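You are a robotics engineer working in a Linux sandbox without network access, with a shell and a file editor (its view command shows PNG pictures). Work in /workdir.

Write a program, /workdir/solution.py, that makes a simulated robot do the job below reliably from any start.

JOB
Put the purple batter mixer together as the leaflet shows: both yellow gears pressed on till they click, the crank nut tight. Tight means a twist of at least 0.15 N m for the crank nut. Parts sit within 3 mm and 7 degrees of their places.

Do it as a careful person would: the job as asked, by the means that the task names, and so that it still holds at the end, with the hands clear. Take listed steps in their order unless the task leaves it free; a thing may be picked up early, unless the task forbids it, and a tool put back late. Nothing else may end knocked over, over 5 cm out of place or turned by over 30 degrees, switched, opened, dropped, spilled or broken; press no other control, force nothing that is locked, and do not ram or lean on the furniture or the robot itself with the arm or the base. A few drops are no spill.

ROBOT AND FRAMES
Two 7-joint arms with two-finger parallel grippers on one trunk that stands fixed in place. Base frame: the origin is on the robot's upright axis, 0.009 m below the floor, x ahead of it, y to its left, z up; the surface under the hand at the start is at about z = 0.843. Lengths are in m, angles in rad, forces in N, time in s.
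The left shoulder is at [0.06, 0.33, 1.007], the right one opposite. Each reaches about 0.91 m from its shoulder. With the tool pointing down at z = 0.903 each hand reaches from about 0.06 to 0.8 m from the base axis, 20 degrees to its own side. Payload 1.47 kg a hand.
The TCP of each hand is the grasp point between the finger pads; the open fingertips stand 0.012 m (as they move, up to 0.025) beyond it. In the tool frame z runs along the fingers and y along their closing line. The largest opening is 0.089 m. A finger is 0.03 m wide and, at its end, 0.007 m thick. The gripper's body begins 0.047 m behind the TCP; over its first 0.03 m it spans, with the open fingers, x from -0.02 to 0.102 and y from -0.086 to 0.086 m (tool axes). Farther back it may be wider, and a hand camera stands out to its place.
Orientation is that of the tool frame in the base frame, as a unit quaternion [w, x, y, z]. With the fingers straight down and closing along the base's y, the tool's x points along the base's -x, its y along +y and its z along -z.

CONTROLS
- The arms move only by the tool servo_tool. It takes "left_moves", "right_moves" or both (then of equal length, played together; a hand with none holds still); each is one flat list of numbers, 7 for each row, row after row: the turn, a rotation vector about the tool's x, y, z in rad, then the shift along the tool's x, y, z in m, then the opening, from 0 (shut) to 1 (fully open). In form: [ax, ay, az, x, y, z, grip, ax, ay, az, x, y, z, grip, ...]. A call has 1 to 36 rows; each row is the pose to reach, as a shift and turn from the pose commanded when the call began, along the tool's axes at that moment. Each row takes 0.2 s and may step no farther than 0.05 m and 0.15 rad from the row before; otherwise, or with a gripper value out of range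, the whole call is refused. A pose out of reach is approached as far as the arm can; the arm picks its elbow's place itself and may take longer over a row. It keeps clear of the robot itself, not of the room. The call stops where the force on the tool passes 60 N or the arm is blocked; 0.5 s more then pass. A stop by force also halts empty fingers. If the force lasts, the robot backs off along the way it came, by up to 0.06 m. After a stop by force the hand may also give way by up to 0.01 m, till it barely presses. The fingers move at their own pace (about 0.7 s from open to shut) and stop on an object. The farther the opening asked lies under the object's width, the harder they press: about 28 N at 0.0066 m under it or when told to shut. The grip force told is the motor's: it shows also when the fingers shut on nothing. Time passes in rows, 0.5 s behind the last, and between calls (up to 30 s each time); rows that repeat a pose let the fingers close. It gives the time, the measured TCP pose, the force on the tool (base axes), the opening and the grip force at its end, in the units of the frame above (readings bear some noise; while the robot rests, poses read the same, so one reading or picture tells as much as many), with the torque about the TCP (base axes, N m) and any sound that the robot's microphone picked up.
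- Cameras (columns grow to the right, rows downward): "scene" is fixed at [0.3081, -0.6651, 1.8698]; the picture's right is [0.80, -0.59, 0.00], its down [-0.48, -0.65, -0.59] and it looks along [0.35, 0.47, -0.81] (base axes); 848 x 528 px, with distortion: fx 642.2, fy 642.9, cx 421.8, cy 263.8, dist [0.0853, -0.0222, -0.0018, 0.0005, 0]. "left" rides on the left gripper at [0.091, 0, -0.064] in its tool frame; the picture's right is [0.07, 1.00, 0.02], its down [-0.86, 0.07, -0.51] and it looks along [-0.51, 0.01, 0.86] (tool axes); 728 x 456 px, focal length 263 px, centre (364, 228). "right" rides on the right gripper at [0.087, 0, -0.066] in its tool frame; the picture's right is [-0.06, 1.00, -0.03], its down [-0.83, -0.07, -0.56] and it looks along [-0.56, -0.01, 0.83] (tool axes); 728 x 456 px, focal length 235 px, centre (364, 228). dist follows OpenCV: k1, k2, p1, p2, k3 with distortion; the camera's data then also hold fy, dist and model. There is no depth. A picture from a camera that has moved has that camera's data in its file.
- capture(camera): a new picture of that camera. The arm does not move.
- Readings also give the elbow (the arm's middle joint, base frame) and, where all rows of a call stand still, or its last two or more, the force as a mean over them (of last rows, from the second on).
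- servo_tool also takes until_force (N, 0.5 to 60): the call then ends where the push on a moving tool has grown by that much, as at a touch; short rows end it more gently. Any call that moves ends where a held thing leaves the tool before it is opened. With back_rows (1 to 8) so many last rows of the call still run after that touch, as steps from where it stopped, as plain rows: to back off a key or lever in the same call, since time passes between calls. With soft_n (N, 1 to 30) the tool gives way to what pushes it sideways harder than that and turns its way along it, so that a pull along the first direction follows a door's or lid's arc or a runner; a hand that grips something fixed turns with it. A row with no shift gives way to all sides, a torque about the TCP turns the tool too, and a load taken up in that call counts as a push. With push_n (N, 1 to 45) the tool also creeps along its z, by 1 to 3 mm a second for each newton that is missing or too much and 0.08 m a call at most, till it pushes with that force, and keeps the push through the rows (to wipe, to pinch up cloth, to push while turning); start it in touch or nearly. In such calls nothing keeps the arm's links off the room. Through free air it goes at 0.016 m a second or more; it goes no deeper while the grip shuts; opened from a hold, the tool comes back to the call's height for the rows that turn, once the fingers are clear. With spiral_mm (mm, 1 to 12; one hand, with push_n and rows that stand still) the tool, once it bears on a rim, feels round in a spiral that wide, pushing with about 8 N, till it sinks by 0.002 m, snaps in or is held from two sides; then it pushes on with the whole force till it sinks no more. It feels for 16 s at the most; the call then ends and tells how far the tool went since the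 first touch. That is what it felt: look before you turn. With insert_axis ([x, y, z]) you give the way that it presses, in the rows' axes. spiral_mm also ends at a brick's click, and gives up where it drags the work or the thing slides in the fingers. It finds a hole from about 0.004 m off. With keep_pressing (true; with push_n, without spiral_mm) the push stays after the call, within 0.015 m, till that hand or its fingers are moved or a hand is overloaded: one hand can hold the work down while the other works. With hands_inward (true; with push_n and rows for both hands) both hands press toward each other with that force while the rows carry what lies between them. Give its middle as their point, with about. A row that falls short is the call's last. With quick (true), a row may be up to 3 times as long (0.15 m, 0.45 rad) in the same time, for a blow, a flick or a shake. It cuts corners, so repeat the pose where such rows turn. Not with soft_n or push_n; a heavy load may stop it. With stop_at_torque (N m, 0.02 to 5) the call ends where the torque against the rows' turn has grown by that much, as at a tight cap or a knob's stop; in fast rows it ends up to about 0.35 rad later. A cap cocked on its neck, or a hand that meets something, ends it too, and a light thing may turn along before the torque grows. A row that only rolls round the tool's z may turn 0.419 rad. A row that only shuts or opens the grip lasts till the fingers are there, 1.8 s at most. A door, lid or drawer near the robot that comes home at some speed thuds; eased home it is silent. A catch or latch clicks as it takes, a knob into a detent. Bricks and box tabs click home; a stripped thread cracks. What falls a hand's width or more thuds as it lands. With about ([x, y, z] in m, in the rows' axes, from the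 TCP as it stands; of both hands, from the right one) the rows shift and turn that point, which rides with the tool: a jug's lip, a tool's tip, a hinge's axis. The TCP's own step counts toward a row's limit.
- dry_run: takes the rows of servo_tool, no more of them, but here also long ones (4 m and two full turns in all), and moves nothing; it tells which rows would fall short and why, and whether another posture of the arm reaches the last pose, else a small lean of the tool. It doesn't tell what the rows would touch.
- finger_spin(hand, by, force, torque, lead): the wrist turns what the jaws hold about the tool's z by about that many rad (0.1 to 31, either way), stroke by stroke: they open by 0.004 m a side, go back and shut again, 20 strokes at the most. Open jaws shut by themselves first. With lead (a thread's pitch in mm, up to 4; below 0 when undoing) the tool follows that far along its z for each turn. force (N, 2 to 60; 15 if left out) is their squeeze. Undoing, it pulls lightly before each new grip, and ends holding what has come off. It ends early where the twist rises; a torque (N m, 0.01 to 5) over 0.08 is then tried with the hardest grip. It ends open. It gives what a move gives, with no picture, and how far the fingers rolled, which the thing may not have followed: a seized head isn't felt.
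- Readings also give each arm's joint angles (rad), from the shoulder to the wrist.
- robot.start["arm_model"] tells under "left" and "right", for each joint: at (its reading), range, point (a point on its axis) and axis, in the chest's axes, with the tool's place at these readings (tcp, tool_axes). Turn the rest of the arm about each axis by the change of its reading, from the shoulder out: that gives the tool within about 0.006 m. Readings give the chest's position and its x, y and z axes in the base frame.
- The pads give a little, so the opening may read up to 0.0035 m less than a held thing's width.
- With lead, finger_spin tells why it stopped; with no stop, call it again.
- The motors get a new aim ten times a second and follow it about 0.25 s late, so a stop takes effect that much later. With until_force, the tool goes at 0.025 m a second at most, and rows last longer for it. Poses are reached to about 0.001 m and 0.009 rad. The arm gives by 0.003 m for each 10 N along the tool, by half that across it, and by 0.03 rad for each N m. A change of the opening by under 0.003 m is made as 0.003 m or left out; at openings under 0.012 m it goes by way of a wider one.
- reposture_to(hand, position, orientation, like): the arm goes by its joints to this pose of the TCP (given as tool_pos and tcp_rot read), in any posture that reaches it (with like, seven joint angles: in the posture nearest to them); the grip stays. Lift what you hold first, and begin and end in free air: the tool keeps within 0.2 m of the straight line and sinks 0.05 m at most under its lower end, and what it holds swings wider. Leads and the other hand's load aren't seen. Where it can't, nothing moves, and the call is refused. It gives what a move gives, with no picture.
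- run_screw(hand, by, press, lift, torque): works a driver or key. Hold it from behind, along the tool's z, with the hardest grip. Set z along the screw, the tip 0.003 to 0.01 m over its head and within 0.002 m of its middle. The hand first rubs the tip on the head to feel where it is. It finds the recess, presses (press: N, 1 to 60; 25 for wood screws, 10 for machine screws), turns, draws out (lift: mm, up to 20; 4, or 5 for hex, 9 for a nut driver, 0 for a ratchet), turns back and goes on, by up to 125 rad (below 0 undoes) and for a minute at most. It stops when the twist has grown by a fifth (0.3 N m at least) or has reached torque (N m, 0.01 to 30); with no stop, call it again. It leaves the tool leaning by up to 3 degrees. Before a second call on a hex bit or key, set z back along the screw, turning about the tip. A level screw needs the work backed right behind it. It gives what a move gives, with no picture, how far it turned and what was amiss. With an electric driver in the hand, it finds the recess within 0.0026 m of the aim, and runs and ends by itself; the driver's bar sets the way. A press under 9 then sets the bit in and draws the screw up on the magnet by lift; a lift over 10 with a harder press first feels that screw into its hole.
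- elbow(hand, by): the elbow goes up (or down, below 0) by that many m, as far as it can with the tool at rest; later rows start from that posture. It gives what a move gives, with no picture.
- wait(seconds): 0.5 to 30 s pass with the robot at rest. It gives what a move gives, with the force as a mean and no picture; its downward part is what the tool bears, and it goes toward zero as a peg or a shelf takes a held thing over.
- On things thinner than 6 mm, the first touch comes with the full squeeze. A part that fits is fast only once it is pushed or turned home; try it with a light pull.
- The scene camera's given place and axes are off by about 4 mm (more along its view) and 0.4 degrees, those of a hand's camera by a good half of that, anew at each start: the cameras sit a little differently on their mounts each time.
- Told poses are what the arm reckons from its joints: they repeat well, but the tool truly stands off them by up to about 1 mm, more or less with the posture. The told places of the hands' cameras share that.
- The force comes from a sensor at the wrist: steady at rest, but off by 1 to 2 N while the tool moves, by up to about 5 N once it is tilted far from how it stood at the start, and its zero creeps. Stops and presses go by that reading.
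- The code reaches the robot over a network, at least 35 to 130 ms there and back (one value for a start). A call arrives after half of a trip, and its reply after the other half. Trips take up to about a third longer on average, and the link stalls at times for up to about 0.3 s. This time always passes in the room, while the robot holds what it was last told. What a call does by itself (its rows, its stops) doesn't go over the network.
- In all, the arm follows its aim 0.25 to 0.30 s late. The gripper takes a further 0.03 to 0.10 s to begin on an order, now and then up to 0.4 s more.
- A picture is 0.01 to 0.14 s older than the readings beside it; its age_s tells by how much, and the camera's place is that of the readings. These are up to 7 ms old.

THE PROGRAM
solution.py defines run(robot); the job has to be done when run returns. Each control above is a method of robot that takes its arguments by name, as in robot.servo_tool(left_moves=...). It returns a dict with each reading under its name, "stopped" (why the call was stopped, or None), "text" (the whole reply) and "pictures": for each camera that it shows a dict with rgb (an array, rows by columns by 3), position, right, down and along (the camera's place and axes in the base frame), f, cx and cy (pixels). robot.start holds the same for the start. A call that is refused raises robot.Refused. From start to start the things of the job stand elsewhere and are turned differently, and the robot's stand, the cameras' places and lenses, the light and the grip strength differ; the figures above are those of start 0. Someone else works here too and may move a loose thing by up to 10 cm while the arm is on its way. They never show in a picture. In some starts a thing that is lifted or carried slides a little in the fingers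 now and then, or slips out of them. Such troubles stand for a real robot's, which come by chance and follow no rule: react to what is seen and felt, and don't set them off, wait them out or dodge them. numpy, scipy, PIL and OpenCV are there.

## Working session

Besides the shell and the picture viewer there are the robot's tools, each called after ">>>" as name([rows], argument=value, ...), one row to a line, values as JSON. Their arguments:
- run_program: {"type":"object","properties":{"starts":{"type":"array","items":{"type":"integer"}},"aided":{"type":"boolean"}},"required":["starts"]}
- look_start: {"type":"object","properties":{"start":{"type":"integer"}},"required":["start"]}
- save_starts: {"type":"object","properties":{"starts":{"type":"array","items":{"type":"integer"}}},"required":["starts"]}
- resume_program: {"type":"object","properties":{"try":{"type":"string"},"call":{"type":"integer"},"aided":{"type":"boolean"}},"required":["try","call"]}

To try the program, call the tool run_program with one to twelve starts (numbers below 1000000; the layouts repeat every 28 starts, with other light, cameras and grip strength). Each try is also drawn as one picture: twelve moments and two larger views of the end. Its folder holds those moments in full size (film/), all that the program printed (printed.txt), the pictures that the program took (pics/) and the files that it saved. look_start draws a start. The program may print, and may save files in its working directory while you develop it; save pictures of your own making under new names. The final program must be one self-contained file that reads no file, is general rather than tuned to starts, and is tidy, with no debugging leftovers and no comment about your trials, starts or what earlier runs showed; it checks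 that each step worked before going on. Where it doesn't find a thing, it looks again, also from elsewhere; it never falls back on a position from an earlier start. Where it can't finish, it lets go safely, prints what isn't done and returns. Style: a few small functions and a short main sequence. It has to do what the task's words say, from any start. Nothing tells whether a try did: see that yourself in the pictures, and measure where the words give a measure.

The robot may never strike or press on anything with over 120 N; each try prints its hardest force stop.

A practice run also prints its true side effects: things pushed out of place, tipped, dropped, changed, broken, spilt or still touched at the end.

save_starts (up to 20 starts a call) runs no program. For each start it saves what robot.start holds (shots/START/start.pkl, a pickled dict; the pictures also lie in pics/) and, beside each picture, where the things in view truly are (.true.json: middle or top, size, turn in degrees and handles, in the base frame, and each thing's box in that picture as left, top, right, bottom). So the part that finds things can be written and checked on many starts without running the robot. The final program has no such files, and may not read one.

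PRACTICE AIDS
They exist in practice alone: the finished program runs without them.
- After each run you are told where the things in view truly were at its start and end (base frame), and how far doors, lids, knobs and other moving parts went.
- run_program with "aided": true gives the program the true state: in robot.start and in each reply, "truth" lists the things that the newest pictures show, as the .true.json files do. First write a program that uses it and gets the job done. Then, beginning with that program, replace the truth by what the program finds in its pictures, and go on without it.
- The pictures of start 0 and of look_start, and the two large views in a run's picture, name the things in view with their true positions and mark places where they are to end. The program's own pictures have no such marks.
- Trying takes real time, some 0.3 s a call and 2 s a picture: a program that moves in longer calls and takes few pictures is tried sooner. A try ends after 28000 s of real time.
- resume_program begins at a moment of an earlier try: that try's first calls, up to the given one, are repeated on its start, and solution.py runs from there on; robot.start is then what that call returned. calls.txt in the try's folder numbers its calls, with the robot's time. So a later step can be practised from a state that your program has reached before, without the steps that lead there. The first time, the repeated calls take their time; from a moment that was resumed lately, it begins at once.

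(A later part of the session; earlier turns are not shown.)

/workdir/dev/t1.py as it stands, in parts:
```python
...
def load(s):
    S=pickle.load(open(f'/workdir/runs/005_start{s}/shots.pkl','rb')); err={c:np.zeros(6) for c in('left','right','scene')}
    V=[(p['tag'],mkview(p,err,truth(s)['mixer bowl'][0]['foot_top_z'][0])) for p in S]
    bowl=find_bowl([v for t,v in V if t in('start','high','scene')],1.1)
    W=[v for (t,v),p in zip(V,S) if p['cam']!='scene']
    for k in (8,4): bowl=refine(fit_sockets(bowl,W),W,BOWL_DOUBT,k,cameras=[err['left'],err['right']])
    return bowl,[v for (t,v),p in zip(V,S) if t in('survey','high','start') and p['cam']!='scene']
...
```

```bash
cd /workdir && cat dev/e4.py dev/e5.py dev/e6.py dev/base1.py dev/t3.py; cat tmp/tab.txt | head -80
```

```text
def run(robot):
    L, R = hands = [Hand(robot, 'left'), Hand(robot, 'right')]
    T = {}
    for t in robot.start['truth']: T.setdefault(t['name'], []).append(t)
    t = T['mixer bowl'][0]; table = t['foot_top_z'][0]
    bowl = Body(BOWL, np.r_[t['centre'][:2], table], turned(np.radians(t['yaw'])), np.array([t['size'][0] / 150, t['size'][2] / 95]))
    def body(t, E): return Body(E, np.r_[t['centre'][:2], table], turned(np.radians(t['yaw'])), bowl.scale)
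    def park(a): a.move(np.r_[a.pos[:2], table + 0.27, a.pose[3:]]); a.move([0.35, 0.4 * a.sign, table + 0.3, 0, 0.3, 0])
    def out(a, p): return np.arctan2(p[1] - a.shoulder[1], p[0] - a.shoulder[0])
    for a in hands: a.move(np.r_[0.42, 0.25 * a.sign, table + 0.3, a.pose[3:]])
    for a in hands: park(a)
    V = []
    for a in hands:
        for dy, lean in ((-2.1, 0), (2.1, 0), (0, 0), (0, 0.6)):
            a.move(np.r_[bowl.pos[:2], table + 0.19, out(a, bowl.pos) + dy, lean, 0]); V.append(a.look())
        park(a)
    for k in (10, 4): bowl = refine(bowl, V, (0.01, 0.01, 0.001, 0, 0, 0.1, 0.03, 0.05), k, cameras=[L.error, R.error])
    def two(a, b, p, h, yaw, tag, F=(.003, .003, .003, 0, 0, .05, 0, 0)):
        V = []
        for back in (0.08, 0.02):
            a.move(np.r_[p[:2] - back * np.array([np.cos(yaw), np.sin(yaw)]), p[2] + h, yaw, 0, 0], exact=True); V.append(a.look())
        n = search(b, V, grid(span(.003, .001), span(.003, .001)))
        n = refine(n, V, F); draw(tag, [n], V)
        log(tag, 'd', r(n.pos - b.pos), r(n.yaw - b.yaw), 'sup', support(n, V), 'z', r((n.pos[2] - table) / bowl.scale[1], 1, 1))
        return n
    def pick(a, b, z, yaw, w, tag):
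        g = b.at(z=z) + TIP * UP
        a.jaws(w); a.move(np.r_[g[:2], a.pos[2], yaw, 0, 0], exact=True); a.move(np.r_[g, yaw, 0, 0], 0.01, exact=True); a.jaws(0)
        held = b._replace(pos=(b.pos - a.pos) @ a.axes, axes=a.axes.T @ b.axes)
        a.move(a.shifted(0.03 * UP), 0.01)
        v = a.look(); b = world(a, held)
        n = refine(b, [v], (.003, .001, .0005, .01, .03, .05, 0, 0), basis=a.axes); draw(tag + ' held', [n], [v])
        log(tag, 'in hand', r((n.pos - b.pos) @ a.axes), r(Rotation.from_matrix(n.axes @ b.axes.T).as_rotvec() @ a.axes), 'sup', support(n, [v]))
        return b._replace(pos=(n.pos - a.pos) @ a.axes, axes=a.axes.T @ n.axes)
    def world(a, h): return h._replace(pos=a.pos + a.axes @ h.pos, axes=a.axes @ h.axes)
    def over(a, held, p, yaw, up):
        pose = np.r_[0, 0, 0, yaw, 0, 0]; pose[:3] = p + up * UP - tool_axes(pose) @ held.pos
        a.move(pose, 0.015, exact=True)
    def level(a, held, tag): log(tag, 'foot at', r((world(a, held).pos[2] - bowl.pos[2]) / bowl.scale[1], 1, 1), 'F', a.force)
    def to(a, p, z, yaw):
        a.move(np.r_[a.pos[:2], table + z, a.pose[3:]]); a.move(np.r_[p[:2], table + z, yaw, 0, 0])
    for t, a, x in zip(sorted(T['wire beater'], key=lambda t: -t['centre'][1]), hands, SIDES):
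        b = body(t, BEATER); yaw = out(a, b.pos)
        to(a, b.pos, 0.22, yaw)
        b = two(a, b, b.at(z=118), 0.04, yaw, 'beater', (.003, .003, .0005, 0, 0, 0, 0, 0))
        held = pick(a, b, 69, yaw, 0.035, 'beater')
        s = bowl.at(x, 0, SOCKET_Z); yaw = bowl.yaw if abs(wrap(bowl.yaw - out(a, s))) < 1.6 else bowl.yaw + np.pi
        to(a, s, 0.24, yaw)
        bb = two(a, bowl, s, 0.2, yaw, 'bowl'); s = bb.at(x, 0, SOCKET_Z)
        over(a, held, s, yaw, 0.06); over(a, held, s, yaw, 0.004)
        a.touch(0.03, 3); level(a, held, 'beater')
        a.jaws(0.03); a.move(a.shifted(0.1 * UP), 0.01); a.look(); park(a)
    a = R
    b = body(T['mixer lid'][0], LID); yaw = out(a, b.pos)
    yaw = b.yaw + np.pi / 2 + np.pi * round((yaw - b.yaw - np.pi / 2) / np.pi)
    to(a, b.pos, 0.2, yaw)
    b = two(a, b, b.at(z=70), 0.04, yaw, 'lid')
    held = pick(a, b, 30, yaw, 0.03, 'lid')
    yaw = out(a, bowl.pos) + wrap(a.pose[3] + bowl.yaw - world(a, held).yaw - out(a, bowl.pos), np.pi)
    to(a, bb.pos, 0.22, yaw)
    over(a, held, bb.at(z=130), yaw, 0.0)
    a.touch(0.05, 3); level(a, held, 'lid'); a.look()
    a.press(8, [0] * 8); level(a, held, 'lid'); a.look()
    lid = world(a, held)._replace(edges=np.vstack([DISC, BOSSES, POST] + [rod(2.9, 20, 34, DARK, x=x) for x in SIDES]))
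    a.jaws(0.03); a.move(a.shifted(0.07 * UP), 0.01); park(a)
    for t, a, x in zip(sorted(T['small gear'], key=lambda t: -t['centre'][1]), hands, SIDES):
        b = body(t, GEAR); b = b.moved([0, 0, 0, 0, 0, np.pi / 2]); yaw = out(a, b.pos) + 1
        to(a, b.pos, 0.22, yaw)
        b = two(a, b, b.at(z=20), 0.06, yaw, 'gear')
        held = pick(a, b, 10, yaw, 0.035, 'gear')
        yaw = out(a, lid.pos) + wrap(lid.yaw + np.pi / 2 - out(a, lid.pos), np.pi)
        to(a, lid.pos, 0.22, yaw)
        lid = two(a, lid, lid.at(x, 0, 70), 0.05, yaw, 'lid')
        over(a, held, lid.at(x, 0, 42), yaw, 0.03); over(a, held, lid.at(x, 0, 42), yaw, 0.002)
        a.touch(0.035, 3); level(a, held, 'gear'); a.look()
        for f in (10, 20, 30, 42):
            a.press(f); level(a, held, 'gear')
        a.move(a.shifted(0.008 * UP)) if 0 else 0
        a.jaws(0.026); a.move(a.shifted(0.07 * UP), 0.01); a.look(); park(a)
def run(robot):
    robot.start.setdefault('arm_model', pickle.load(open('/workdir/shots/15/start.pkl','rb'))['arm_model']); L, R = hands = [Hand(robot, 'left'), Hand(robot, 'right')]
    T = {}
    for t in [t for c in ('scene',) for t in __import__('json').load(open(f'/workdir/shots/15/pics/000_{c}.true.json'))['things']]: T.setdefault(t['name'], []).append(t)
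    t = T['mixer bowl'][0]; table = t['foot_top_z'][0]
    bowl = Body(BOWL, np.r_[t['centre'][:2], table], turned(np.radians(t['yaw'])), np.array([t['size'][0] / 150, t['size'][2] / 95]))
    def body(t, E): return Body(E, np.r_[t['centre'][:2], table], turned(np.radians(t['yaw'])), bowl.scale)
    def park(a):  a.move([0.35, 0.4 * a.sign, table + 0.3, 0, 0.3, 0])
    def out(a, p): return np.arctan2(p[1] - a.shoulder[1], p[0] - a.shoulder[0])
    def two(a, b, p, h, yaw, tag, F=(.003, .003, .003, 0, 0, .05, 0, 0)):
        V = []
        for back in (0.08, 0.02):
            a.move(np.r_[p[:2] - back * np.array([np.cos(yaw), np.sin(yaw)]), p[2] + h, yaw, 0, 0], exact=True); V.append(a.look())
        n = search(b, V, grid(span(.003, .001), span(.003, .001)))
        n = refine(n, V, F); draw(tag, [n], V)
        log(tag, 'd', r(n.pos - b.pos), r(n.yaw - b.yaw), 'sup', support(n, V), 'z', r((n.pos[2] - table) / bowl.scale[1], 1, 1))
        return n
    def pick(a, b, z, yaw, w, tag):
        g = b.at(z=z) + TIP * UP
        a.jaws(w); a.move(np.r_[g[:2], a.pos[2], yaw, 0, 0], exact=True); a.move(np.r_[g, yaw, 0, 0], 0.01, exact=True); a.jaws(0)
        held = b._replace(pos=(b.pos - a.pos) @ a.axes, axes=a.axes.T @ b.axes)
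        a.move(a.shifted(0.03 * UP), 0.01)
        v = a.look(); b = world(a, held)
        n = refine(b, [v], (.003, .001, .0005, .01, .03, .05, 0, 0), basis=a.axes); draw(tag + ' held', [n], [v])
        log(tag, 'in hand', r((n.pos - b.pos) @ a.axes), r(Rotation.from_matrix(n.axes @ b.axes.T).as_rotvec() @ a.axes), 'sup', support(n, [v]))
        return b._replace(pos=(n.pos - a.pos) @ a.axes, axes=a.axes.T @ n.axes)
    def world(a, h): return h._replace(pos=a.pos + a.axes @ h.pos, axes=a.axes @ h.axes)
    def over(a, held, p, yaw, up):
        pose = np.r_[0, 0, 0, yaw, 0, 0]; pose[:3] = p + up * UP - tool_axes(pose) @ held.pos
        a.move(pose, 0.015, exact=True)
    def level(a, held, tag): log(tag, 'foot at', r((world(a, held).pos[2] - bowl.pos[2]) / bowl.scale[1], 1, 1), 'F', a.force)
    def to(a, p, z, yaw):
        o = a.pos[:2] - a.shoulder[:2]; q = a.shoulder[:2] + unit(o) * min(np.linalg.norm(o), 0.58)
        a.move(np.r_[q, table + z, a.pose[3:]]); a.move(np.r_[p[:2], table + z, yaw, 0, 0])

    S = pickle.load(open('/workdir/runs/007_start15/views.pkl', 'rb')); L.error[:] = S[0][1]; R.error[:] = S[4][1]
    lid = Body(np.vstack([DISC, POST] + [HUB + [x, 0, 16, 0, 0, 0, 0, 0, 0, 0] for x in SIDES]), bowl.at(z=88.5), turned(np.radians(161)), bowl.scale)
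    a = L
    b = body(T['drive gear'][0], DRIVE); yaw = b.yaw + np.pi / 2
    to(a, b.pos, 0.12, yaw)
    b = two(a, b, b.at(z=40), 0.05, yaw, 'drive'); yaw = b.yaw + np.pi / 2
    held = pick(a, b, 26.5, yaw, 0.035, 'drive')
    yaw = out(a, lid.pos) + wrap(lid.yaw + np.pi / 2 - out(a, lid.pos), np.pi)
    to(a, lid.pos, 0.222, yaw)
    lid = two(a, lid, lid.at(0, 0, 70), 0.06, yaw, 'lid')
    yaw = out(a, lid.pos) + wrap(lid.yaw + np.pi / 2 - out(a, lid.pos), np.pi)
    over(a, held, lid.at(0, 0, 70), yaw, 0.004)
    a.touch(0.065, 3); level(a, held, 'drive'); a.look()
    a.press(5, [0, .08, .16, .08, 0, -.08, -.16, -.08, 0, 0]); level(a, held, 'drive'); a.look()
    drive = world(a, held)
    a.jaws(0.026); a.move(a.shifted(0.07 * UP), 0.01); a.look(); park(a)
    a = R
    b = body(T['mixer crank'][0], CRANK); b = b._replace(pos=b.at(-27)); yaw = b.yaw
    to(a, b.pos, 0.12, yaw)
    v = a.look(); b = search(b, [v], grid(span(.1, .002), span(.1, .002), 0, 0, 0, span(0.6, 0.1)), gap=3); b = refine(b, [v], (.003, .003, 0, 0, 0, .1, 0, 0)); draw('crank0', [b], [v]); yaw = b.yaw
    b = two(a, b, b.at(z=15), 0.07, yaw, 'crank'); yaw = b.yaw
    held = pick(a, b, 3, yaw, 0.045, 'crank')
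    yaw = out(a, lid.pos) + wrap(drive.yaw - out(a, lid.pos), np.pi / 2)
    to(a, lid.pos, 0.222, yaw)
    drive = two(a, drive, lid.at(0, 0, 70), 0.05, yaw, 'drive')
    yaw = a.pose[3] + wrap(drive.yaw - world(a, held).yaw, np.pi / 2)
    over(a, held, drive.at(0, 0, 56), yaw, 0.004)
    a.touch(0.045, 3); level(a, held, 'crank'); a.look()
    a.press(6); level(a, held, 'crank'); a.look()
    a.jaws(0.036); a.move(a.shifted(0.07 * UP), 0.01); a.look(); park(a)
    a = L
    b = body(T['crank nut'][0], NUT); yaw = out(a, b.pos)
    to(a, b.pos, 0.2, yaw)
    b = two(a, b, b.at(z=16), 0.07, yaw, 'nut')
    held = pick(a, b, 3, yaw, 0.045, 'nut')
    yaw = out(a, lid.pos) + 2
    to(a, lid.pos, 0.222, yaw)
    lid = two(a, lid, lid.at(0, 0, 70), 0.05, yaw, 'lid')
    over(a, held, lid.at(0, 0, 70), yaw, 0.004)
    a.touch(0.02, 3); level(a, held, 'nut'); a.look()
    a.press(5, -np.arange(1, 15) * 0.3, stop_at_torque=0.15); level(a, held, 'nut'); a.look()
    for k in range(4):
        a.read(robot.finger_spin(hand=a.side, by=20, force=15, torque=0.25, lead=2)); level(a, held, 'nut'); a.look()
        if 'twist' in a.reply['text'] or 'torque' in str(a.reply['stopped']): break
    a.jaws(0.04); a.move(a.shifted(0.07 * UP), 0.01); a.look(); park(a)
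def run(robot):
    robot.start.setdefault('arm_model', pickle.load(open('/workdir/shots/15/start.pkl','rb'))['arm_model']); L, R = hands = [Hand(robot, 'left'), Hand(robot, 'right')]
    T = {}
    for t in [t for c in ('scene',) for t in __import__('json').load(open(f'/workdir/shots/15/pics/000_{c}.true.json'))['things']]: T.setdefault(t['name'], []).append(t)
    t = T['mixer bowl'][0]; table = t['foot_top_z'][0]
    bowl = Body(BOWL, np.r_[t['centre'][:2], table], turned(np.radians(t['yaw'])), np.array([t['size'][0] / 150, t['size'][2] / 95]))
    def body(t, E): return Body(E, np.r_[t['centre'][:2], table], turned(np.radians(t['yaw'])), bowl.scale)
    def park(a):  a.move([0.35, 0.4 * a.sign, table + 0.3, 0, 0.3, 0])
    def out(a, p): return np.arctan2(p[1] - a.shoulder[1], p[0] - a.shoulder[0])
    def two(a, b, p, h, yaw, tag, F=(.003, .003, .003, 0, 0, .05, 0, 0)):
        V = []
        for back in (0.08, 0.02):
            a.move(np.r_[p[:2] - back * np.array([np.cos(yaw), np.sin(yaw)]), p[2] + h, yaw, 0, 0], exact=True); V.append(a.look())
        n = search(b, V, grid(span(.003, .001), span(.003, .001)))
        n = refine(n, V, F); draw(tag, [n], V)
        log(tag, 'd', r(n.pos - b.pos), r(n.yaw - b.yaw), 'sup', support(n, V), 'z', r((n.pos[2] - table) / bowl.scale[1], 1, 1))
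        return n
    def pick(a, b, z, yaw, w, tag):
        g = b.at(z=z) + TIP * UP
        a.jaws(w); a.move(np.r_[g[:2], a.pos[2], yaw, 0, 0], exact=True); a.move(np.r_[g, yaw, 0, 0], 0.01, exact=True); a.jaws(0)
        held = b._replace(pos=(b.pos - a.pos) @ a.axes, axes=a.axes.T @ b.axes)
        a.move(a.shifted(0.03 * UP), 0.01)
        v = a.look(); b = world(a, held)
        n = refine(b, [v], (.003, .001, .0005, .01, .03, .05, 0, 0), basis=a.axes); draw(tag + ' held', [n], [v])
        log(tag, 'in hand', r((n.pos - b.pos) @ a.axes), r(Rotation.from_matrix(n.axes @ b.axes.T).as_rotvec() @ a.axes), 'sup', support(n, [v]))
        return b._replace(pos=(n.pos - a.pos) @ a.axes, axes=a.axes.T @ n.axes)
    def world(a, h): return h._replace(pos=a.pos + a.axes @ h.pos, axes=a.axes @ h.axes)
    def over(a, held, p, yaw, up):
        pose = np.r_[0, 0, 0, yaw, 0, 0]; pose[:3] = p + up * UP - tool_axes(pose) @ held.pos
        a.move(pose, 0.015, exact=True)
    def level(a, held, tag): log(tag, 'foot at', r((world(a, held).pos[2] - bowl.pos[2]) / bowl.scale[1], 1, 1), 'F', a.force)
    def to(a, p, z, yaw):
        o = a.pos[:2] - a.shoulder[:2]; q = a.shoulder[:2] + unit(o) * min(np.linalg.norm(o), 0.58)
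        a.move(np.r_[q, table + z, a.pose[3:]]); a.move(np.r_[p[:2], table + z, yaw, 0, 0])

    S = pickle.load(open('/workdir/runs/007_start15/views.pkl', 'rb')); L.error[:] = S[0][1]; R.error[:] = S[4][1]
    lid = Body(np.vstack([DISC, POST] + [HUB + [x, 0, 16, 0, 0, 0, 0, 0, 0, 0] for x in SIDES]), bowl.at(z=88.5), turned(np.radians(161)), bowl.scale)
    a = L; a.grip = 0
    held = Body(NUT, np.array([0.0006, 0, 0.028]), FLIP, bowl.scale)
    o = out(a, lid.pos); yaw = o + 2.4
    lid = lid._replace(pos=np.array([.4559, -.1757, .9415]))
    over(a, held, lid.at(0, 0, 70), a.pose[3], 0.02)
    over(a, held, lid.at(0, 0, 70), yaw, 0.004)
    a.touch(0.02, 3); level(a, held, 'nut')
    def spin(by, rate): return np.linspace(0, by, int(abs(by) / rate) + 2)[1:]
    done = False
    for k in range(12):
        if k < 5: a.press(12, spin(-4.8, 0.3), stop_at_torque=0.2); level(a, held, 'nut')
        else:
            for j in range(6):
                done = a.press(15, list(spin(-0.8, 0.1)), stop_at_torque=0.25); level(a, held, 'nut')
                if done or a.torque[2] > 0.3: done = True; break
        if done: break
        a.jaws(0.04); a.play([np.r_[lid.pos[:2], a.aim[2], a.aim[3] + t, 0, 0] for t in spin(4.8, 0.3)][:0] or [a.shifted((0, 0, 0), t) for t in spin(4.8, 0.35)]); a.look(); a.jaws(0)
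    a.press(15); a.look()
    a.jaws(0.04); a.move(a.shifted(0.04 * UP), 0.01); a.look(); park(a)
import numpy as np, cv2, pickle, os, time
from scipy.spatial.transform import Rotation as Rot
FLIP = np.diag([1., -1, -1])
def axes(pose):
    pose = np.asarray(pose, float)
    return Rot.from_euler('ZYX', pose[..., 3:6] * [1, -1, 1]).as_matrix() @ FLIP
def wrap(a): return (a + np.pi) % (2 * np.pi) - np.pi
SHOTS = []
class Arm:
    def __init__(s, robot, side):
        s.r, s.side, s.grip = robot, side, 1.0
        s.sign = 1 if side == 'left' else -1
        s.shoulder = np.array([0.06, 0.33 * s.sign, 1.007])
        s.take(robot.start if 'left_tool_pos' in robot.start else robot.wait(seconds=0.5))
        s.grip = 0.0 if s.rep[side + '_gripper_force'] > 5 else min(1, s.width / 0.0888)
    def bearing(s, p): return np.arctan2(p[1] - s.shoulder[1], p[0] - s.shoulder[0])
    def take(s, rep):
        s.rep = rep
        s.p = np.array(rep[s.side + '_tool_pos'])
        s.R = Rot.from_quat(rep[s.side + '_tcp_rot'], scalar_first=True).as_matrix()
        s.pose = np.r_[s.p, Rot.from_matrix(s.R @ FLIP).as_euler('ZYX') * [1, -1, 1]]
        s.f = np.array(rep[s.side + '_ft_force']); s.width = rep[s.side + '_grip_width']
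        s.tq = np.array(rep[s.side + '_wrist_torque']); s.q = rep[s.side + '_joint angles']
        return rep
    def rows(s, rows, **kw):
        return s.take(s.r.servo_tool(**{s.side + '_moves': [float(x) for r in rows for x in r]}, **kw))
    def unwound(s, pose):
        pose = np.array(pose, float); b = s.bearing(pose)
        pose[3] = b + wrap(pose[3] - b); return pose
    def go(s, pose, grip=None, step=0.04, astep=0.13, hold=0, **kw):
        if grip is not None: s.grip = grip
        b = s.unwound(pose)
        while True:
            a = s.unwound(s.pose)
            n = max(1, int(np.ceil(max(np.linalg.norm((b - a)[:3]) / step, np.abs((b - a)[3:]).sum() / astep))))
            P = a + np.r_[np.arange(1, n + 1) / n, np.ones(hold)][:, None] * (b - a)
            rows = np.c_[Rot.from_matrix(s.R.T @ axes(P)).as_rotvec(), (P[:, :3] - s.p) @ s.R, np.full(len(P), s.grip)]
            rep = s.rows(rows[:36], **kw)
            if len(rows) <= 36 or rep['stopped'] or 'out of reach' in rep['text']: return rep
    def exact(s, pose, **kw):
        s.go(pose, **kw); return s.go(pose)
    def by(s, d, **kw): return s.go(s.pose + np.r_[d, np.zeros(6 - len(d))], **kw)
    def jaws(s, width):
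        s.grip = width / 0.089
        return s.rows([[0] * 6 + [s.grip]] * 3)
    def snap(s, tag='', cam=None):
        rep = s.r.capture(camera=cam or s.side)
        pic = dict(rep['pictures'][cam or s.side], cam=cam or s.side, p=s.p, R=s.R, tag=tag, width=s.width, truth=rep.get('truth'))
        SHOTS.append(pic)
        return pic
    def say(s, tag=''):
        extra = [l for l in s.rep['text'].split('\n') if not l.startswith(('left_', 'right_', 'chest', 't:')) and 'joints allow' not in l]
        print(tag, s.side[0], np.round(s.pose, 4).tolist(), 'F', s.f.tolist(), 'T', s.tq.tolist(), 'w', s.width, s.rep[s.side + '_gripper_force'], s.rep['stopped'] or '', extra or '')
def dump(): pickle.dump(SHOTS, open('shots.pkl', 'wb'))
def run(robot):
    try: main(robot)
    finally: dump()
exec(open('/workdir/dev/t1.py').read().split("if __name__")[0].replace("005_start{s}","{\"004\" if s in (2,16,21) else \"005\"}_start{s}"))
ims=[]
for s,c in ((3,(.487,-.477)),(21,(.69,-.17)),(11,(.57,.44)),(4,(.41,-.58))):
    bowl,V=load(s); ims.append(hmap(*skyline(V,bowl.pos[2]),s,bowl.pos[2],3))
    c=np.r_[c,bowl.pos[2]+.05]
    for v in sorted((v for v in V if sample(v.open,v.project(c[None]))[0]),key=lambda v:-v.pixels(1,c))[:2]:
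        a=v.data['rgb'][:,:,::-1].copy(); cs=cv2.findContours(busy(v).astype(np.uint8),cv2.RETR_LIST,1)[0]; cv2.drawContours(a,cs,-1,(0,0,255),2); ims.append(cv2.resize(a,(480,300)))
mont(ims,'/workdir/tmp/v.png',3)
== 0 [0.3659, 0.1395, 1.1426] [0.3704, -0.1268, 1.1126]
   beater holder [0.672, 0.025, 0.858] [0.124, 0.052, 0.03] -95.0 0 [0.843, 0.873] 
   crank nut [0.486, 0.103, 0.851] [0.028, 0.028, 0.016] -93.0 0 [0.843, 0.859] 
   drive gear [0.718, -0.084, 0.863] [0.053, 0.053, 0.04] 23.0 0 [0.843, 0.883] 
   flour cup [0.49, -0.362, 0.895] [0.085, 0.083, 0.104] -137.0 0 [0.843, 0.947] 
   mixer bowl [0.537, -0.092, 0.89] [0.161, 0.161, 0.094] -98.0 0 [0.843, 0.937] 
   mixer crank [0.771, -0.322, 0.861] [0.086, 0.027, 0.036] 83.0 0 [0.843, 0.879] 
   mixer lid [0.763, -0.507, 0.878] [0.166, 0.167, 0.069] 47.0 0 [0.843, 0.912] 
   small gear [0.57, 0.132, 0.853] [0.028, 0.029, 0.02] -53.0 0 [0.843, 0.863] 
   small gear [0.681, -0.178, 0.853] [0.028, 0.029, 0.02] 22.0 0 [0.843, 0.863] 
   wire beater [0.674, 0.199, 0.901] [0.037, 0.037, 0.117] -123.0 0 [0.843, 0.96] 
   wire beater [0.753, 0.279, 0.901] [0.037, 0.037, 0.117] -132.0 0 [0.843, 0.96] 
== 1 [0.3759, 0.1099, 1.1349] [0.4092, -0.2165, 1.093]
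   beater holder [0.656, 0.109, 0.796] [0.119, 0.049, 0.029] -90.0 0 [0.781, 0.811] 
   crank nut [0.924, -0.292, 0.789] [0.027, 0.027, 0.016] -36.0 0 [0.781, 0.797] 
   drive gear [0.534, 0.161, 0.801] [0.051, 0.051, 0.039] -79.0 0 [0.781, 0.82] 
   mixer bowl [0.524, -0.106, 0.828] [0.154, 0.154, 0.093] -8.0 0 [0.781, 0.874] 
   mixer crank [0.746, -0.276, 0.799] [0.082, 0.026, 0.035] 50.0 0 [0.781, 0.816] 
   mixer lid [0.578, -0.32, 0.815] [0.159, 0.16, 0.069] 94.0 0 [0.781, 0.85] 
   small gear [0.514, 0.031, 0.791] [0.027, 0.027, 0.02] 77.0 0 [0.781, 0.801] 
   small gear [0.659, -0.083, 0.791] [0.027, 0.027, 0.02] -65.0 0 [0.781, 0.801] 
   wire beater [0.627, 0.261, 0.839] [0.036, 0.036, 0.116] 69.0 0 [0.781, 0.897] 
   wire beater [0.787, 0.191, 0.839] [0.036, 0.036, 0.116] 111.0 0 [0.781, 0.897] 
== 2 [0.4663, 0.2127, 0.9843] [0.5174, -0.1443, 0.9707]
== 3 [0.5747, 0.2836, 0.9164] [0.513, -0.1841, 0.9634]
   beater holder [0.578, 0.163, 0.654] [0.126, 0.053, 0.026] -74.0 0 [0.641, 0.667] 
   coffee crock [0.864, 0.4, 0.725] [0.093, 0.093, 0.166] -174.0 0 [0.641, 0.808] 
   crank nut [0.777, -0.328, 0.648] [0.028, 0.028, 0.014] 67.0 0 [0.641, 0.655] 
   drive gear [0.704, 0.357, 0.658] [0.054, 0.054, 0.034] 89.0 0 [0.641, 0.676] 
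   mixer bowl [0.469, 0.003, 0.682] [0.164, 0.164, 0.081] 35.0 0 [0.641, 0.723] 
   mixer crank [0.704, -0.24, 0.657] [0.088, 0.027, 0.031] 27.0 0 [0.641, 0.672] 
   mixer lid [0.422, -0.199, 0.671] [0.169, 0.17, 0.06] -93.0 0 [0.641, 0.701] 
   small gear [0.653, 0.008, 0.65] [0.028, 0.029, 0.017] 162.0 0 [0.641, 0.658] 
   small gear [0.762, 0.253, 0.65] [0.028, 0.029, 0.017] -52.0 0 [0.641, 0.658] 
   tall jar [0.487, -0.477, 0.727] [0.107, 0.107, 0.171] 175.0 0 [0.641, 0.813] 
   wire beater [0.739, -0.046, 0.656] [0.038, 0.038, 0.101] 138.0 104 [0.626, 0.687] 
   wire beater [0.748, 0.153, 0.656] [0.038, 0.038, 0.101] 15.0 104 [0.626, 0.687] 
== 4 [0.513, 0.1498, 0.9197] [0.5457, -0.2896, 0.9091]
   batter mixer leaflet [0.858, -0.037, 0.755] [0.387, 0.178, 0.219] -91.0 0 [0.645, 0.864] 
   beater holder [0.613, 0.13, 0.658] [0.116, 0.048, 0.025] -103.0 0 [0.645, 0.67] 
   crank nut [0.663, 0.061, 0.652] [0.026, 0.026, 0.014] 137.0 0 [0.645, 0.659] 
   drive gear [0.409, -0.015, 0.662] [0.05, 0.05, 0.034] -41.0 0 [0.645, 0.679] 
   flour cup [0.407, -0.576, 0.692] [0.077, 0.075, 0.094] 43.0 0 [0.645, 0.739] 
   mixer bowl [0.575, -0.101, 0.685] [0.151, 0.151, 0.08] 143.0 0 [0.645, 0.725] 
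   mixer crank [0.691, -0.307, 0.66] [0.08, 0.025, 0.03] -84.0 0 [0.645, 0.676] 
   mixer lid [0.485, -0.336, 0.675] [0.155, 0.156, 0.059] -154.0 0 [0.645, 0.704] 
   pepper mill [0.826, 0.372, 0.759] [0.051, 0.051, 0.228] 37.0 0 [0.645, 0.873] 
   plastic beaker [0.577, 0.354, 0.709] [0.088, 0.088, 0.127] 129.0 0 [0.645, 0.772] 
   small gear [0.45, -0.194, 0.654] [0.026, 0.027, 0.017] -133.0 0 [0.645, 0.662] 
   small gear [0.667, -0.437, 0.654] [0.026, 0.027, 0.017] 147.0 0 [0.645, 0.662] 
   wire beater [0.468, 0.077, 0.659] [0.035, 0.035, 0.1] 49.0 103 [0.631, 0.687] 
   wire beater [0.725, 0.228, 0.659] [0.035, 0.035, 0.1] 78.0 103 [0.631, 0.687] 
== 5 [0.4639, 0.2652, 1.0294] [0.3799, -0.0944, 1.0704]
   beater holder [0.584, 0.223, 0.735] [0.117, 0.049, 0.028] -49.0 0 [0.721, 0.749] 
   crank nut [0.413, 0.105, 0.729] [0.026, 0.026, 0.015] -103.0 0 [0.721, 0.736] 
   drive gear [0.547, 0.089, 0.74] [0.05, 0.05, 0.037] -67.0 0 [0.721, 0.759] 
   mixer bowl [0.628, -0.032, 0.766] [0.152, 0.152, 0.088] -77.0 0 [0.721, 0.81] 
   mixer crank [0.771, -0.095, 0.738] [0.081, 0.025, 0.034] -104.0 0 [0.721, 0.755] 
   mixer lid [0.641, -0.298, 0.754] [0.156, 0.157, 0.065] -144.0 0 [0.721, 0.786] 
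   small gear [0.471, 0.038, 0.731] [0.026, 0.027, 0.019] -80.0 0 [0.721, 0.74] 
   small gear [0.77, -0.165, 0.731] [0.026, 0.027, 0.019] -122.0 0 [0.721, 0.74] 
   wire beater [0.467, 0.199, 0.735] [0.035, 0.035, 0.11] 75.0 102 [0.707, 0.764] 
   wire beater [0.591, 0.386, 0.735] [0.035, 0.035, 0.11] -125.0 102 [0.707, 0.764] 
== 6 [0.4609, 0.1824, 1.056] [0.4442, -0.2201, 1.055]
   beater holder [0.612, 0.092, 0.76] [0.107, 0.045, 0.031] -79.0 0 [0.744, 0.775] 
   coffee crock [0.775, 0.348, 0.823] [0.088, 0.088, 0.158] -153.0 0 [0.744, 0.902] 
   crank nut [0.774, -0.114, 0.752] [0.024, 0.024, 0.017] -79.0 0 [0.744, 0.761] 
   drive gear [0.743, 0.161, 0.765] [0.046, 0.046, 0.041] 29.0 0 [0.744, 0.786] 
   mixer bowl [0.633, -0.132, 0.793] [0.139, 0.139, 0.099] 73.0 0 [0.744, 0.843] 
   mixer crank [0.674, -0.289, 0.763] [0.074, 0.023, 0.037] 121.0 0 [0.744, 0.781] 
   mixer lid [0.432, -0.284, 0.78] [0.144, 0.144, 0.073] -100.0 0 [0.744, 0.817] 
   small gear [0.573, -0.281, 0.754] [0.024, 0.025, 0.021] -38.0 0 [0.744, 0.765] 
   small gear [0.667, 0.179, 0.754] [0.024, 0.025, 0.021] 9.0 0 [0.744, 0.765] 
   stoneware beaker [0.573, -0.422, 0.79] [0.066, 0.065, 0.092] 169.0 0 [0.744, 0.836] 
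   wire beater [0.54, 0.086, 0.757] [0.032, 0.032, 0.122] -114.0 100 [0.731, 0.783] 
   wire beater [0.615, -0.031, 0.757] [0.032, 0.032, 0.122] 143.0 100 [0.731, 0.783] 
== 7 [0.4199, 0.1944, 1.0585] [0.4228, -0.1881, 1.0259]
== 8 [0.4141, 0.207, 1.0908] [0.4614, -0.1691, 0.9842]
   beater holder [0.648, 0.269, 0.734] [0.106, 0.044, 0.027] -42.0 0 [0.72, 0.747] 
   crank nut [0.485, 0.208, 0.727] [0.024, 0.024, 0.015] 131.0 0 [0.72, 0.735] 
```

View /workdir/start0/pics/000_scene.png

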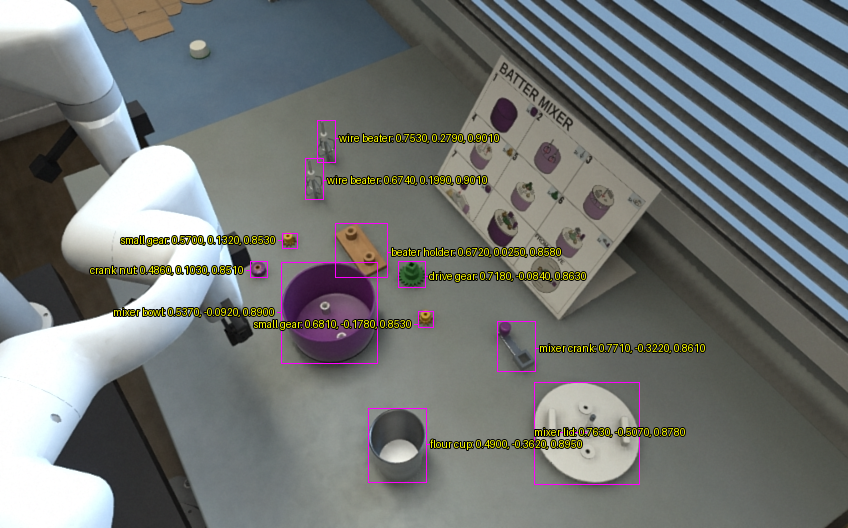

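```bash
cd /workdir && cat dev/e3.py; grep -ho "\['.*\]$" runs/0*/log.txt | sed 's/[0-9.]\+/N/g' | sort | uniq -c | sort -rn | cut -c1-330 | head -20; python3 - <<'E'
import pickle,json
s=pickle.load(open('/workdir/shots/15/start.pkl','rb')); print([k for k in s]); print(s['arm_model']['left']['range'], s['arm_model']['left']['point'][0]); print({k:(v if k!='rgb' else 0) for k,v in s['pictures']['left'].items()})
print(json.load(open('/workdir/shots/3/pics/000_scene.true.json'))['things'][-1])
E
```

```text
def main(robot):
    L, R = arms = [Arm(robot, 'left'), Arm(robot, 'right')]
    tr = robot.start.get('truth'); T = {}
    for t in tr: T.setdefault(t['name'], []).append(np.array(t['centre']))
    table = tr[0]['foot_top_z'][0]
    for a in arms: a.go(np.r_[0.42, 0.25 * a.sign, table + 0.3, a.pose[3:]])
    for a in arms: a.go([0.35, 0.45 * a.sign, table + 0.3, 0, 0.3, 0])
    def around(a, c, h, views):
        b = a.bearing(c)
        a.go([c[0], c[1], table + 0.2, b + views[0][0], 0, 0])
        for dy, lean, back in views:
            a.go([c[0] - back * np.cos(b + dy), c[1] - back * np.sin(b + dy), table + h, b + dy, lean, 0], hold=1)
            if 'reach' in a.rep['text'] or a.rep['stopped']: a.say()
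            a.snap(tag)
        a.go(np.r_[a.p[:2], table + 0.2, a.pose[3], 0, 0])
    for a in arms:
        tag = 'bowl'; around(a, T['mixer bowl'][0], 0.17, [(-2.1, 0, 0), (2.1, 0, 0), (0, 0, 0), (0, 0.5, 0), (1, -0.3, 0.1)])
        W = [(-2, 0, 0.03), (-0.7, 0, 0.08), (0.7, 0, 0.0), (2, 0, 0.05)]
        if a is L:
            tag = 'nut'; around(a, T['crank nut'][0], 0.065, W)
            tag = 'gear'; around(a, max(T['small gear'], key=lambda c: c[1]), 0.075, [(-0.7, 0, 0.08), (0, 0, 0), (-2, 0, 0.03)])
            tag = 'drive'; around(a, T['drive gear'][0], 0.09, [(-1.2, 0, 0.03), (0, 0, 0.08), (1.5, 0, 0.0)])
            tag = 'beater'; around(a, max(T['wire beater'], key=lambda c: c[1]), 0.15, [(-2, 0, 0.0), (-0.7, -0.5, 0.0), (0.7, -0.7, 0.0), (2, 0, 0.05)])
        else:
            tag = 'lid'; around(a, T['mixer lid'][0], 0.11, [(-2.5, 0, 0.03), (-1.5, 0, 0.08), (0, 0, 0.03)])
            tag = 'crank'; around(a, T['mixer crank'][0], 0.07, [(-2.5, 0, 0.0), (-1.3, 0, 0.08), (0, 0, 0.05), (1, 0, 0.03)])
        a.go([0.35, 0.3 * a.sign, table + 0.3, 0, 0.3, 0])
        a.go([0.35, 0.45 * a.sign, table + 0.3, 0, 0.3, 0])
     18 ['left hand out of reach, approached as far as the arm can: row N (row N: the arm is stretched; short by N m and N rad)']
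      3 ['stopped in row N (left hand): the torque grew by the amount asked; the commanded pose is now the measured one']
      2 ['heard: snap']
      1 ['the right forearm leant on something, up to N N', 'stops so far: N', 'stopped in row N (right hand): the arm was blocked (forearm on something outside); the commanded pose is now the measured one']
      1 ['stopped in row N (right hand): the held thing left the tool; the commanded pose is now the measured one']
      1 ['fingers rolled: N', 'strokes: N']
      1 ['fingers rolled: N', 'strokes: N', 'stopped: the twist at the wrist rose to the torque asked for']
['stopped', 'text', 't', 'left_tool_pos', 'left_tcp_rot', 'left_ft_force', 'left_wrist_torque', 'left_grip_width', 'left_gripper_force', 'left_joint angles', 'left_elbow', 'right_tool_pos', 'right_tcp_rot', 'right_ft_force', 'right_wrist_torque', 'right_grip_width', 'right_gripper_force', 'right_joint angles', 'right_elbow', 'chest position', 'chest axes', 'pictures', 'arm_model']
[[-3.05433, 3.05433], [-2.02458, 2.05949], [-3.05433, 3.05433], [-0.05236, 3.15905], [-3.05433, 3.05433], [-1.65806, 3.10669], [-3.05433, 3.05433]] [0.06, 0.33, 0.0]
{'position': array([0.2992, 0.0782, 1.1843]), 'right': array([-0.0886,  0.9957, -0.0262]), 'down': array([0.8818, 0.0905, 0.4627]), 'along': array([ 0.4631,  0.0179, -0.8861]), 'f': 260.9, 'cx': 364.0, 'cy': 228.0, 'age_s': 0.038, 'rgb': 0}
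{'name': 'tall jar', 'centre': [0.487, -0.477, 0.727], 'size': [0.107, 0.107, 0.171], 'yaw': 175.0, 'tilt': 0, 'foot_top_z': [0.641, 0.813], 'box': [441, 469, 567, 529]}
```

```bash
cd /workdir && cat dev/e2.py; grep -n -B3 -A1 "forearm" runs/0*/log.txt | cut -c1-260; python3 - <<'E'
import pickle,json,numpy as np
s=pickle.load(open('/workdir/shots/15/start.pkl','rb'))
for side in ('left','right'):
  for k,v in s['arm_model'][side].items(): print(k,np.round(v,3).tolist() if not isinstance(v,(str,dict)) else v)
E
```

```text
def main(robot):
    arms = [Arm(robot, 'left'), Arm(robot, 'right')]
    tr = robot.start.get('truth')
    hi = max(a.p[2] for a in arms) + 0.03
    for a in arms:
        SHOTS.append(dict(robot.start['pictures'][a.side], cam=a.side, p=a.p, R=a.R, tag='start', width=a.width, truth=tr))
    for a in arms:
        a.go(np.r_[a.p[:2], hi, a.pose[3:]])
        a.go(np.r_[0.42, 0.25 * a.sign, hi, a.pose[3:]])
    for a in arms:
        a.go([0.42, 0.25 * a.sign, hi, 0, 0.6, 0])
        a.snap('high')
    arms[0].snap('scene', 'scene')
    bowl = [t for s in SHOTS for t in s['truth'] or [] if t['name'] == 'mixer bowl'][0]
    table = bowl['foot_top_z'][0]
    for a in arms: a.go([0.35, 0.5 * a.sign, table + 0.3, 0, 0.3, 0])
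    for a in arms:
        for x, y, lean in [(0.32, 0.36, 0.5), (0.48, 0.44, 0.6), (0.66, 0.36, 0.6), (0.66, 0.12, 0.6), (0.48, 0.07, 0.6), (0.32, 0.12, 0.5)]:
            a.go([x, y * a.sign, table + 0.29, 0, lean, 0])
            if 'reach' in a.rep['text'] or a.rep['stopped']: a.say()
            a.snap('survey')
        c = np.array(bowl['centre']); b = a.bearing(c)
        if np.linalg.norm(c[:2] - a.shoulder[:2]) < 0.64:
            a.go([c[0], c[1], table + 0.25, b, 0, 0])
            for dy, lean in ((-2.1, 0), (2.1, 0), (0, 0), (0, 0.5)):
                a.go([c[0], c[1], table + 0.19, b + dy, lean, 0], hold=2)
                a.snap('bowl')
                if 'reach' in a.rep['text'] or a.rep['stopped']: a.say()
            a.by([0, 0, 0.1])
        a.go([0.35, 0.5 * a.sign, table + 0.3, 0, 0.3, 0])
runs/014_start15/log.txt-57-   . 594.3 l [449.3, 119.1, 1131.9] [0.002, 0.006, -0.0] F [0.5, 0.3, 0.7] T [-0.04, 0.07, -0.01] w 39.6 0.1 q [0.8, -0.1, -0.3, 1.7, -0.0, 1.6, 0.5] 
runs/014_start15/log.txt-58-   . 598.6 r [450.3, -199.7, 1131.1] [1.561, 1.201, 0.012] F [0.4, 0.4, 2.5] T [-0.37, 0.01, 0.07] w 88.4 0.0 q [1.5, -1.4, -1.1, 2.3, -0.2, 1.0, -1.0] 
runs/014_start15/log.txt-59-   . 599.6 r [450.1, -199.8, 1131.1] [1.562, 1.202, 0.008] F [0.7, 0.6, 2.3] T [-0.36, 0.02, 0.11] w 88.8 0.0 q [1.5, -1.4, -1.1, 2.3, -0.2, 1.0, -1.0] 
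runs/014_start15/log.txt:60:   . 602.0 r [450.5, -154.2, 1140.8] [-1.613, 1.448, -3.102] F [1.4, 0.3, 3.9] T [-0.57, -0.04, 0.21] w 88.8 0.0 q [1.6, -1.7, -1.3, 2.5, -0.0, 0.6, -1.3] ['the right forearm leant on something, up to 29 N', 'stops so far: 1', 'stop
runs/014_start15/log.txt-61-cpu 0.60887737
at [0.725, -0.228, -0.06, 1.844, -0.013, 1.526, -2.476]
range [[-3.054, 3.054], [-2.025, 2.059], [-3.054, 3.054], [-0.052, 3.159], [-3.054, 3.054], [-1.658, 3.107], [-3.054, 3.054]]
point [[0.06, 0.33, 0.0], [0.06, 0.33, 0.0], [0.01, 0.374, 0.285], [0.051, 0.342, 0.297], [0.323, 0.129, 0.359], [0.323, 0.129, 0.359], [0.382, 0.082, 0.262]]
axis [[0.0, 0.0, -1.0], [0.663, 0.748, 0.0], [0.169, -0.15, -0.974], [0.618, 0.786, -0.014], [-0.784, 0.618, 0.046], [0.619, 0.785, -0.0], [0.002, -0.001, 1.0]]Traceback (most recent call last):
  File "<stdin>", line 4, in <module>
    return _wrapfunc(a, 'round', decimals=decimals, out=out)
    return _wrapit(obj, method, *args, **kwds)
    result = getattr(arr, method)(*args, **kwds)
numpy._core._exceptions._UFuncOutputCastingError: Cannot cast ufunc 'multiply' output from dtype('float64') to dtype('bool') with casting rule 'same_kind'
```

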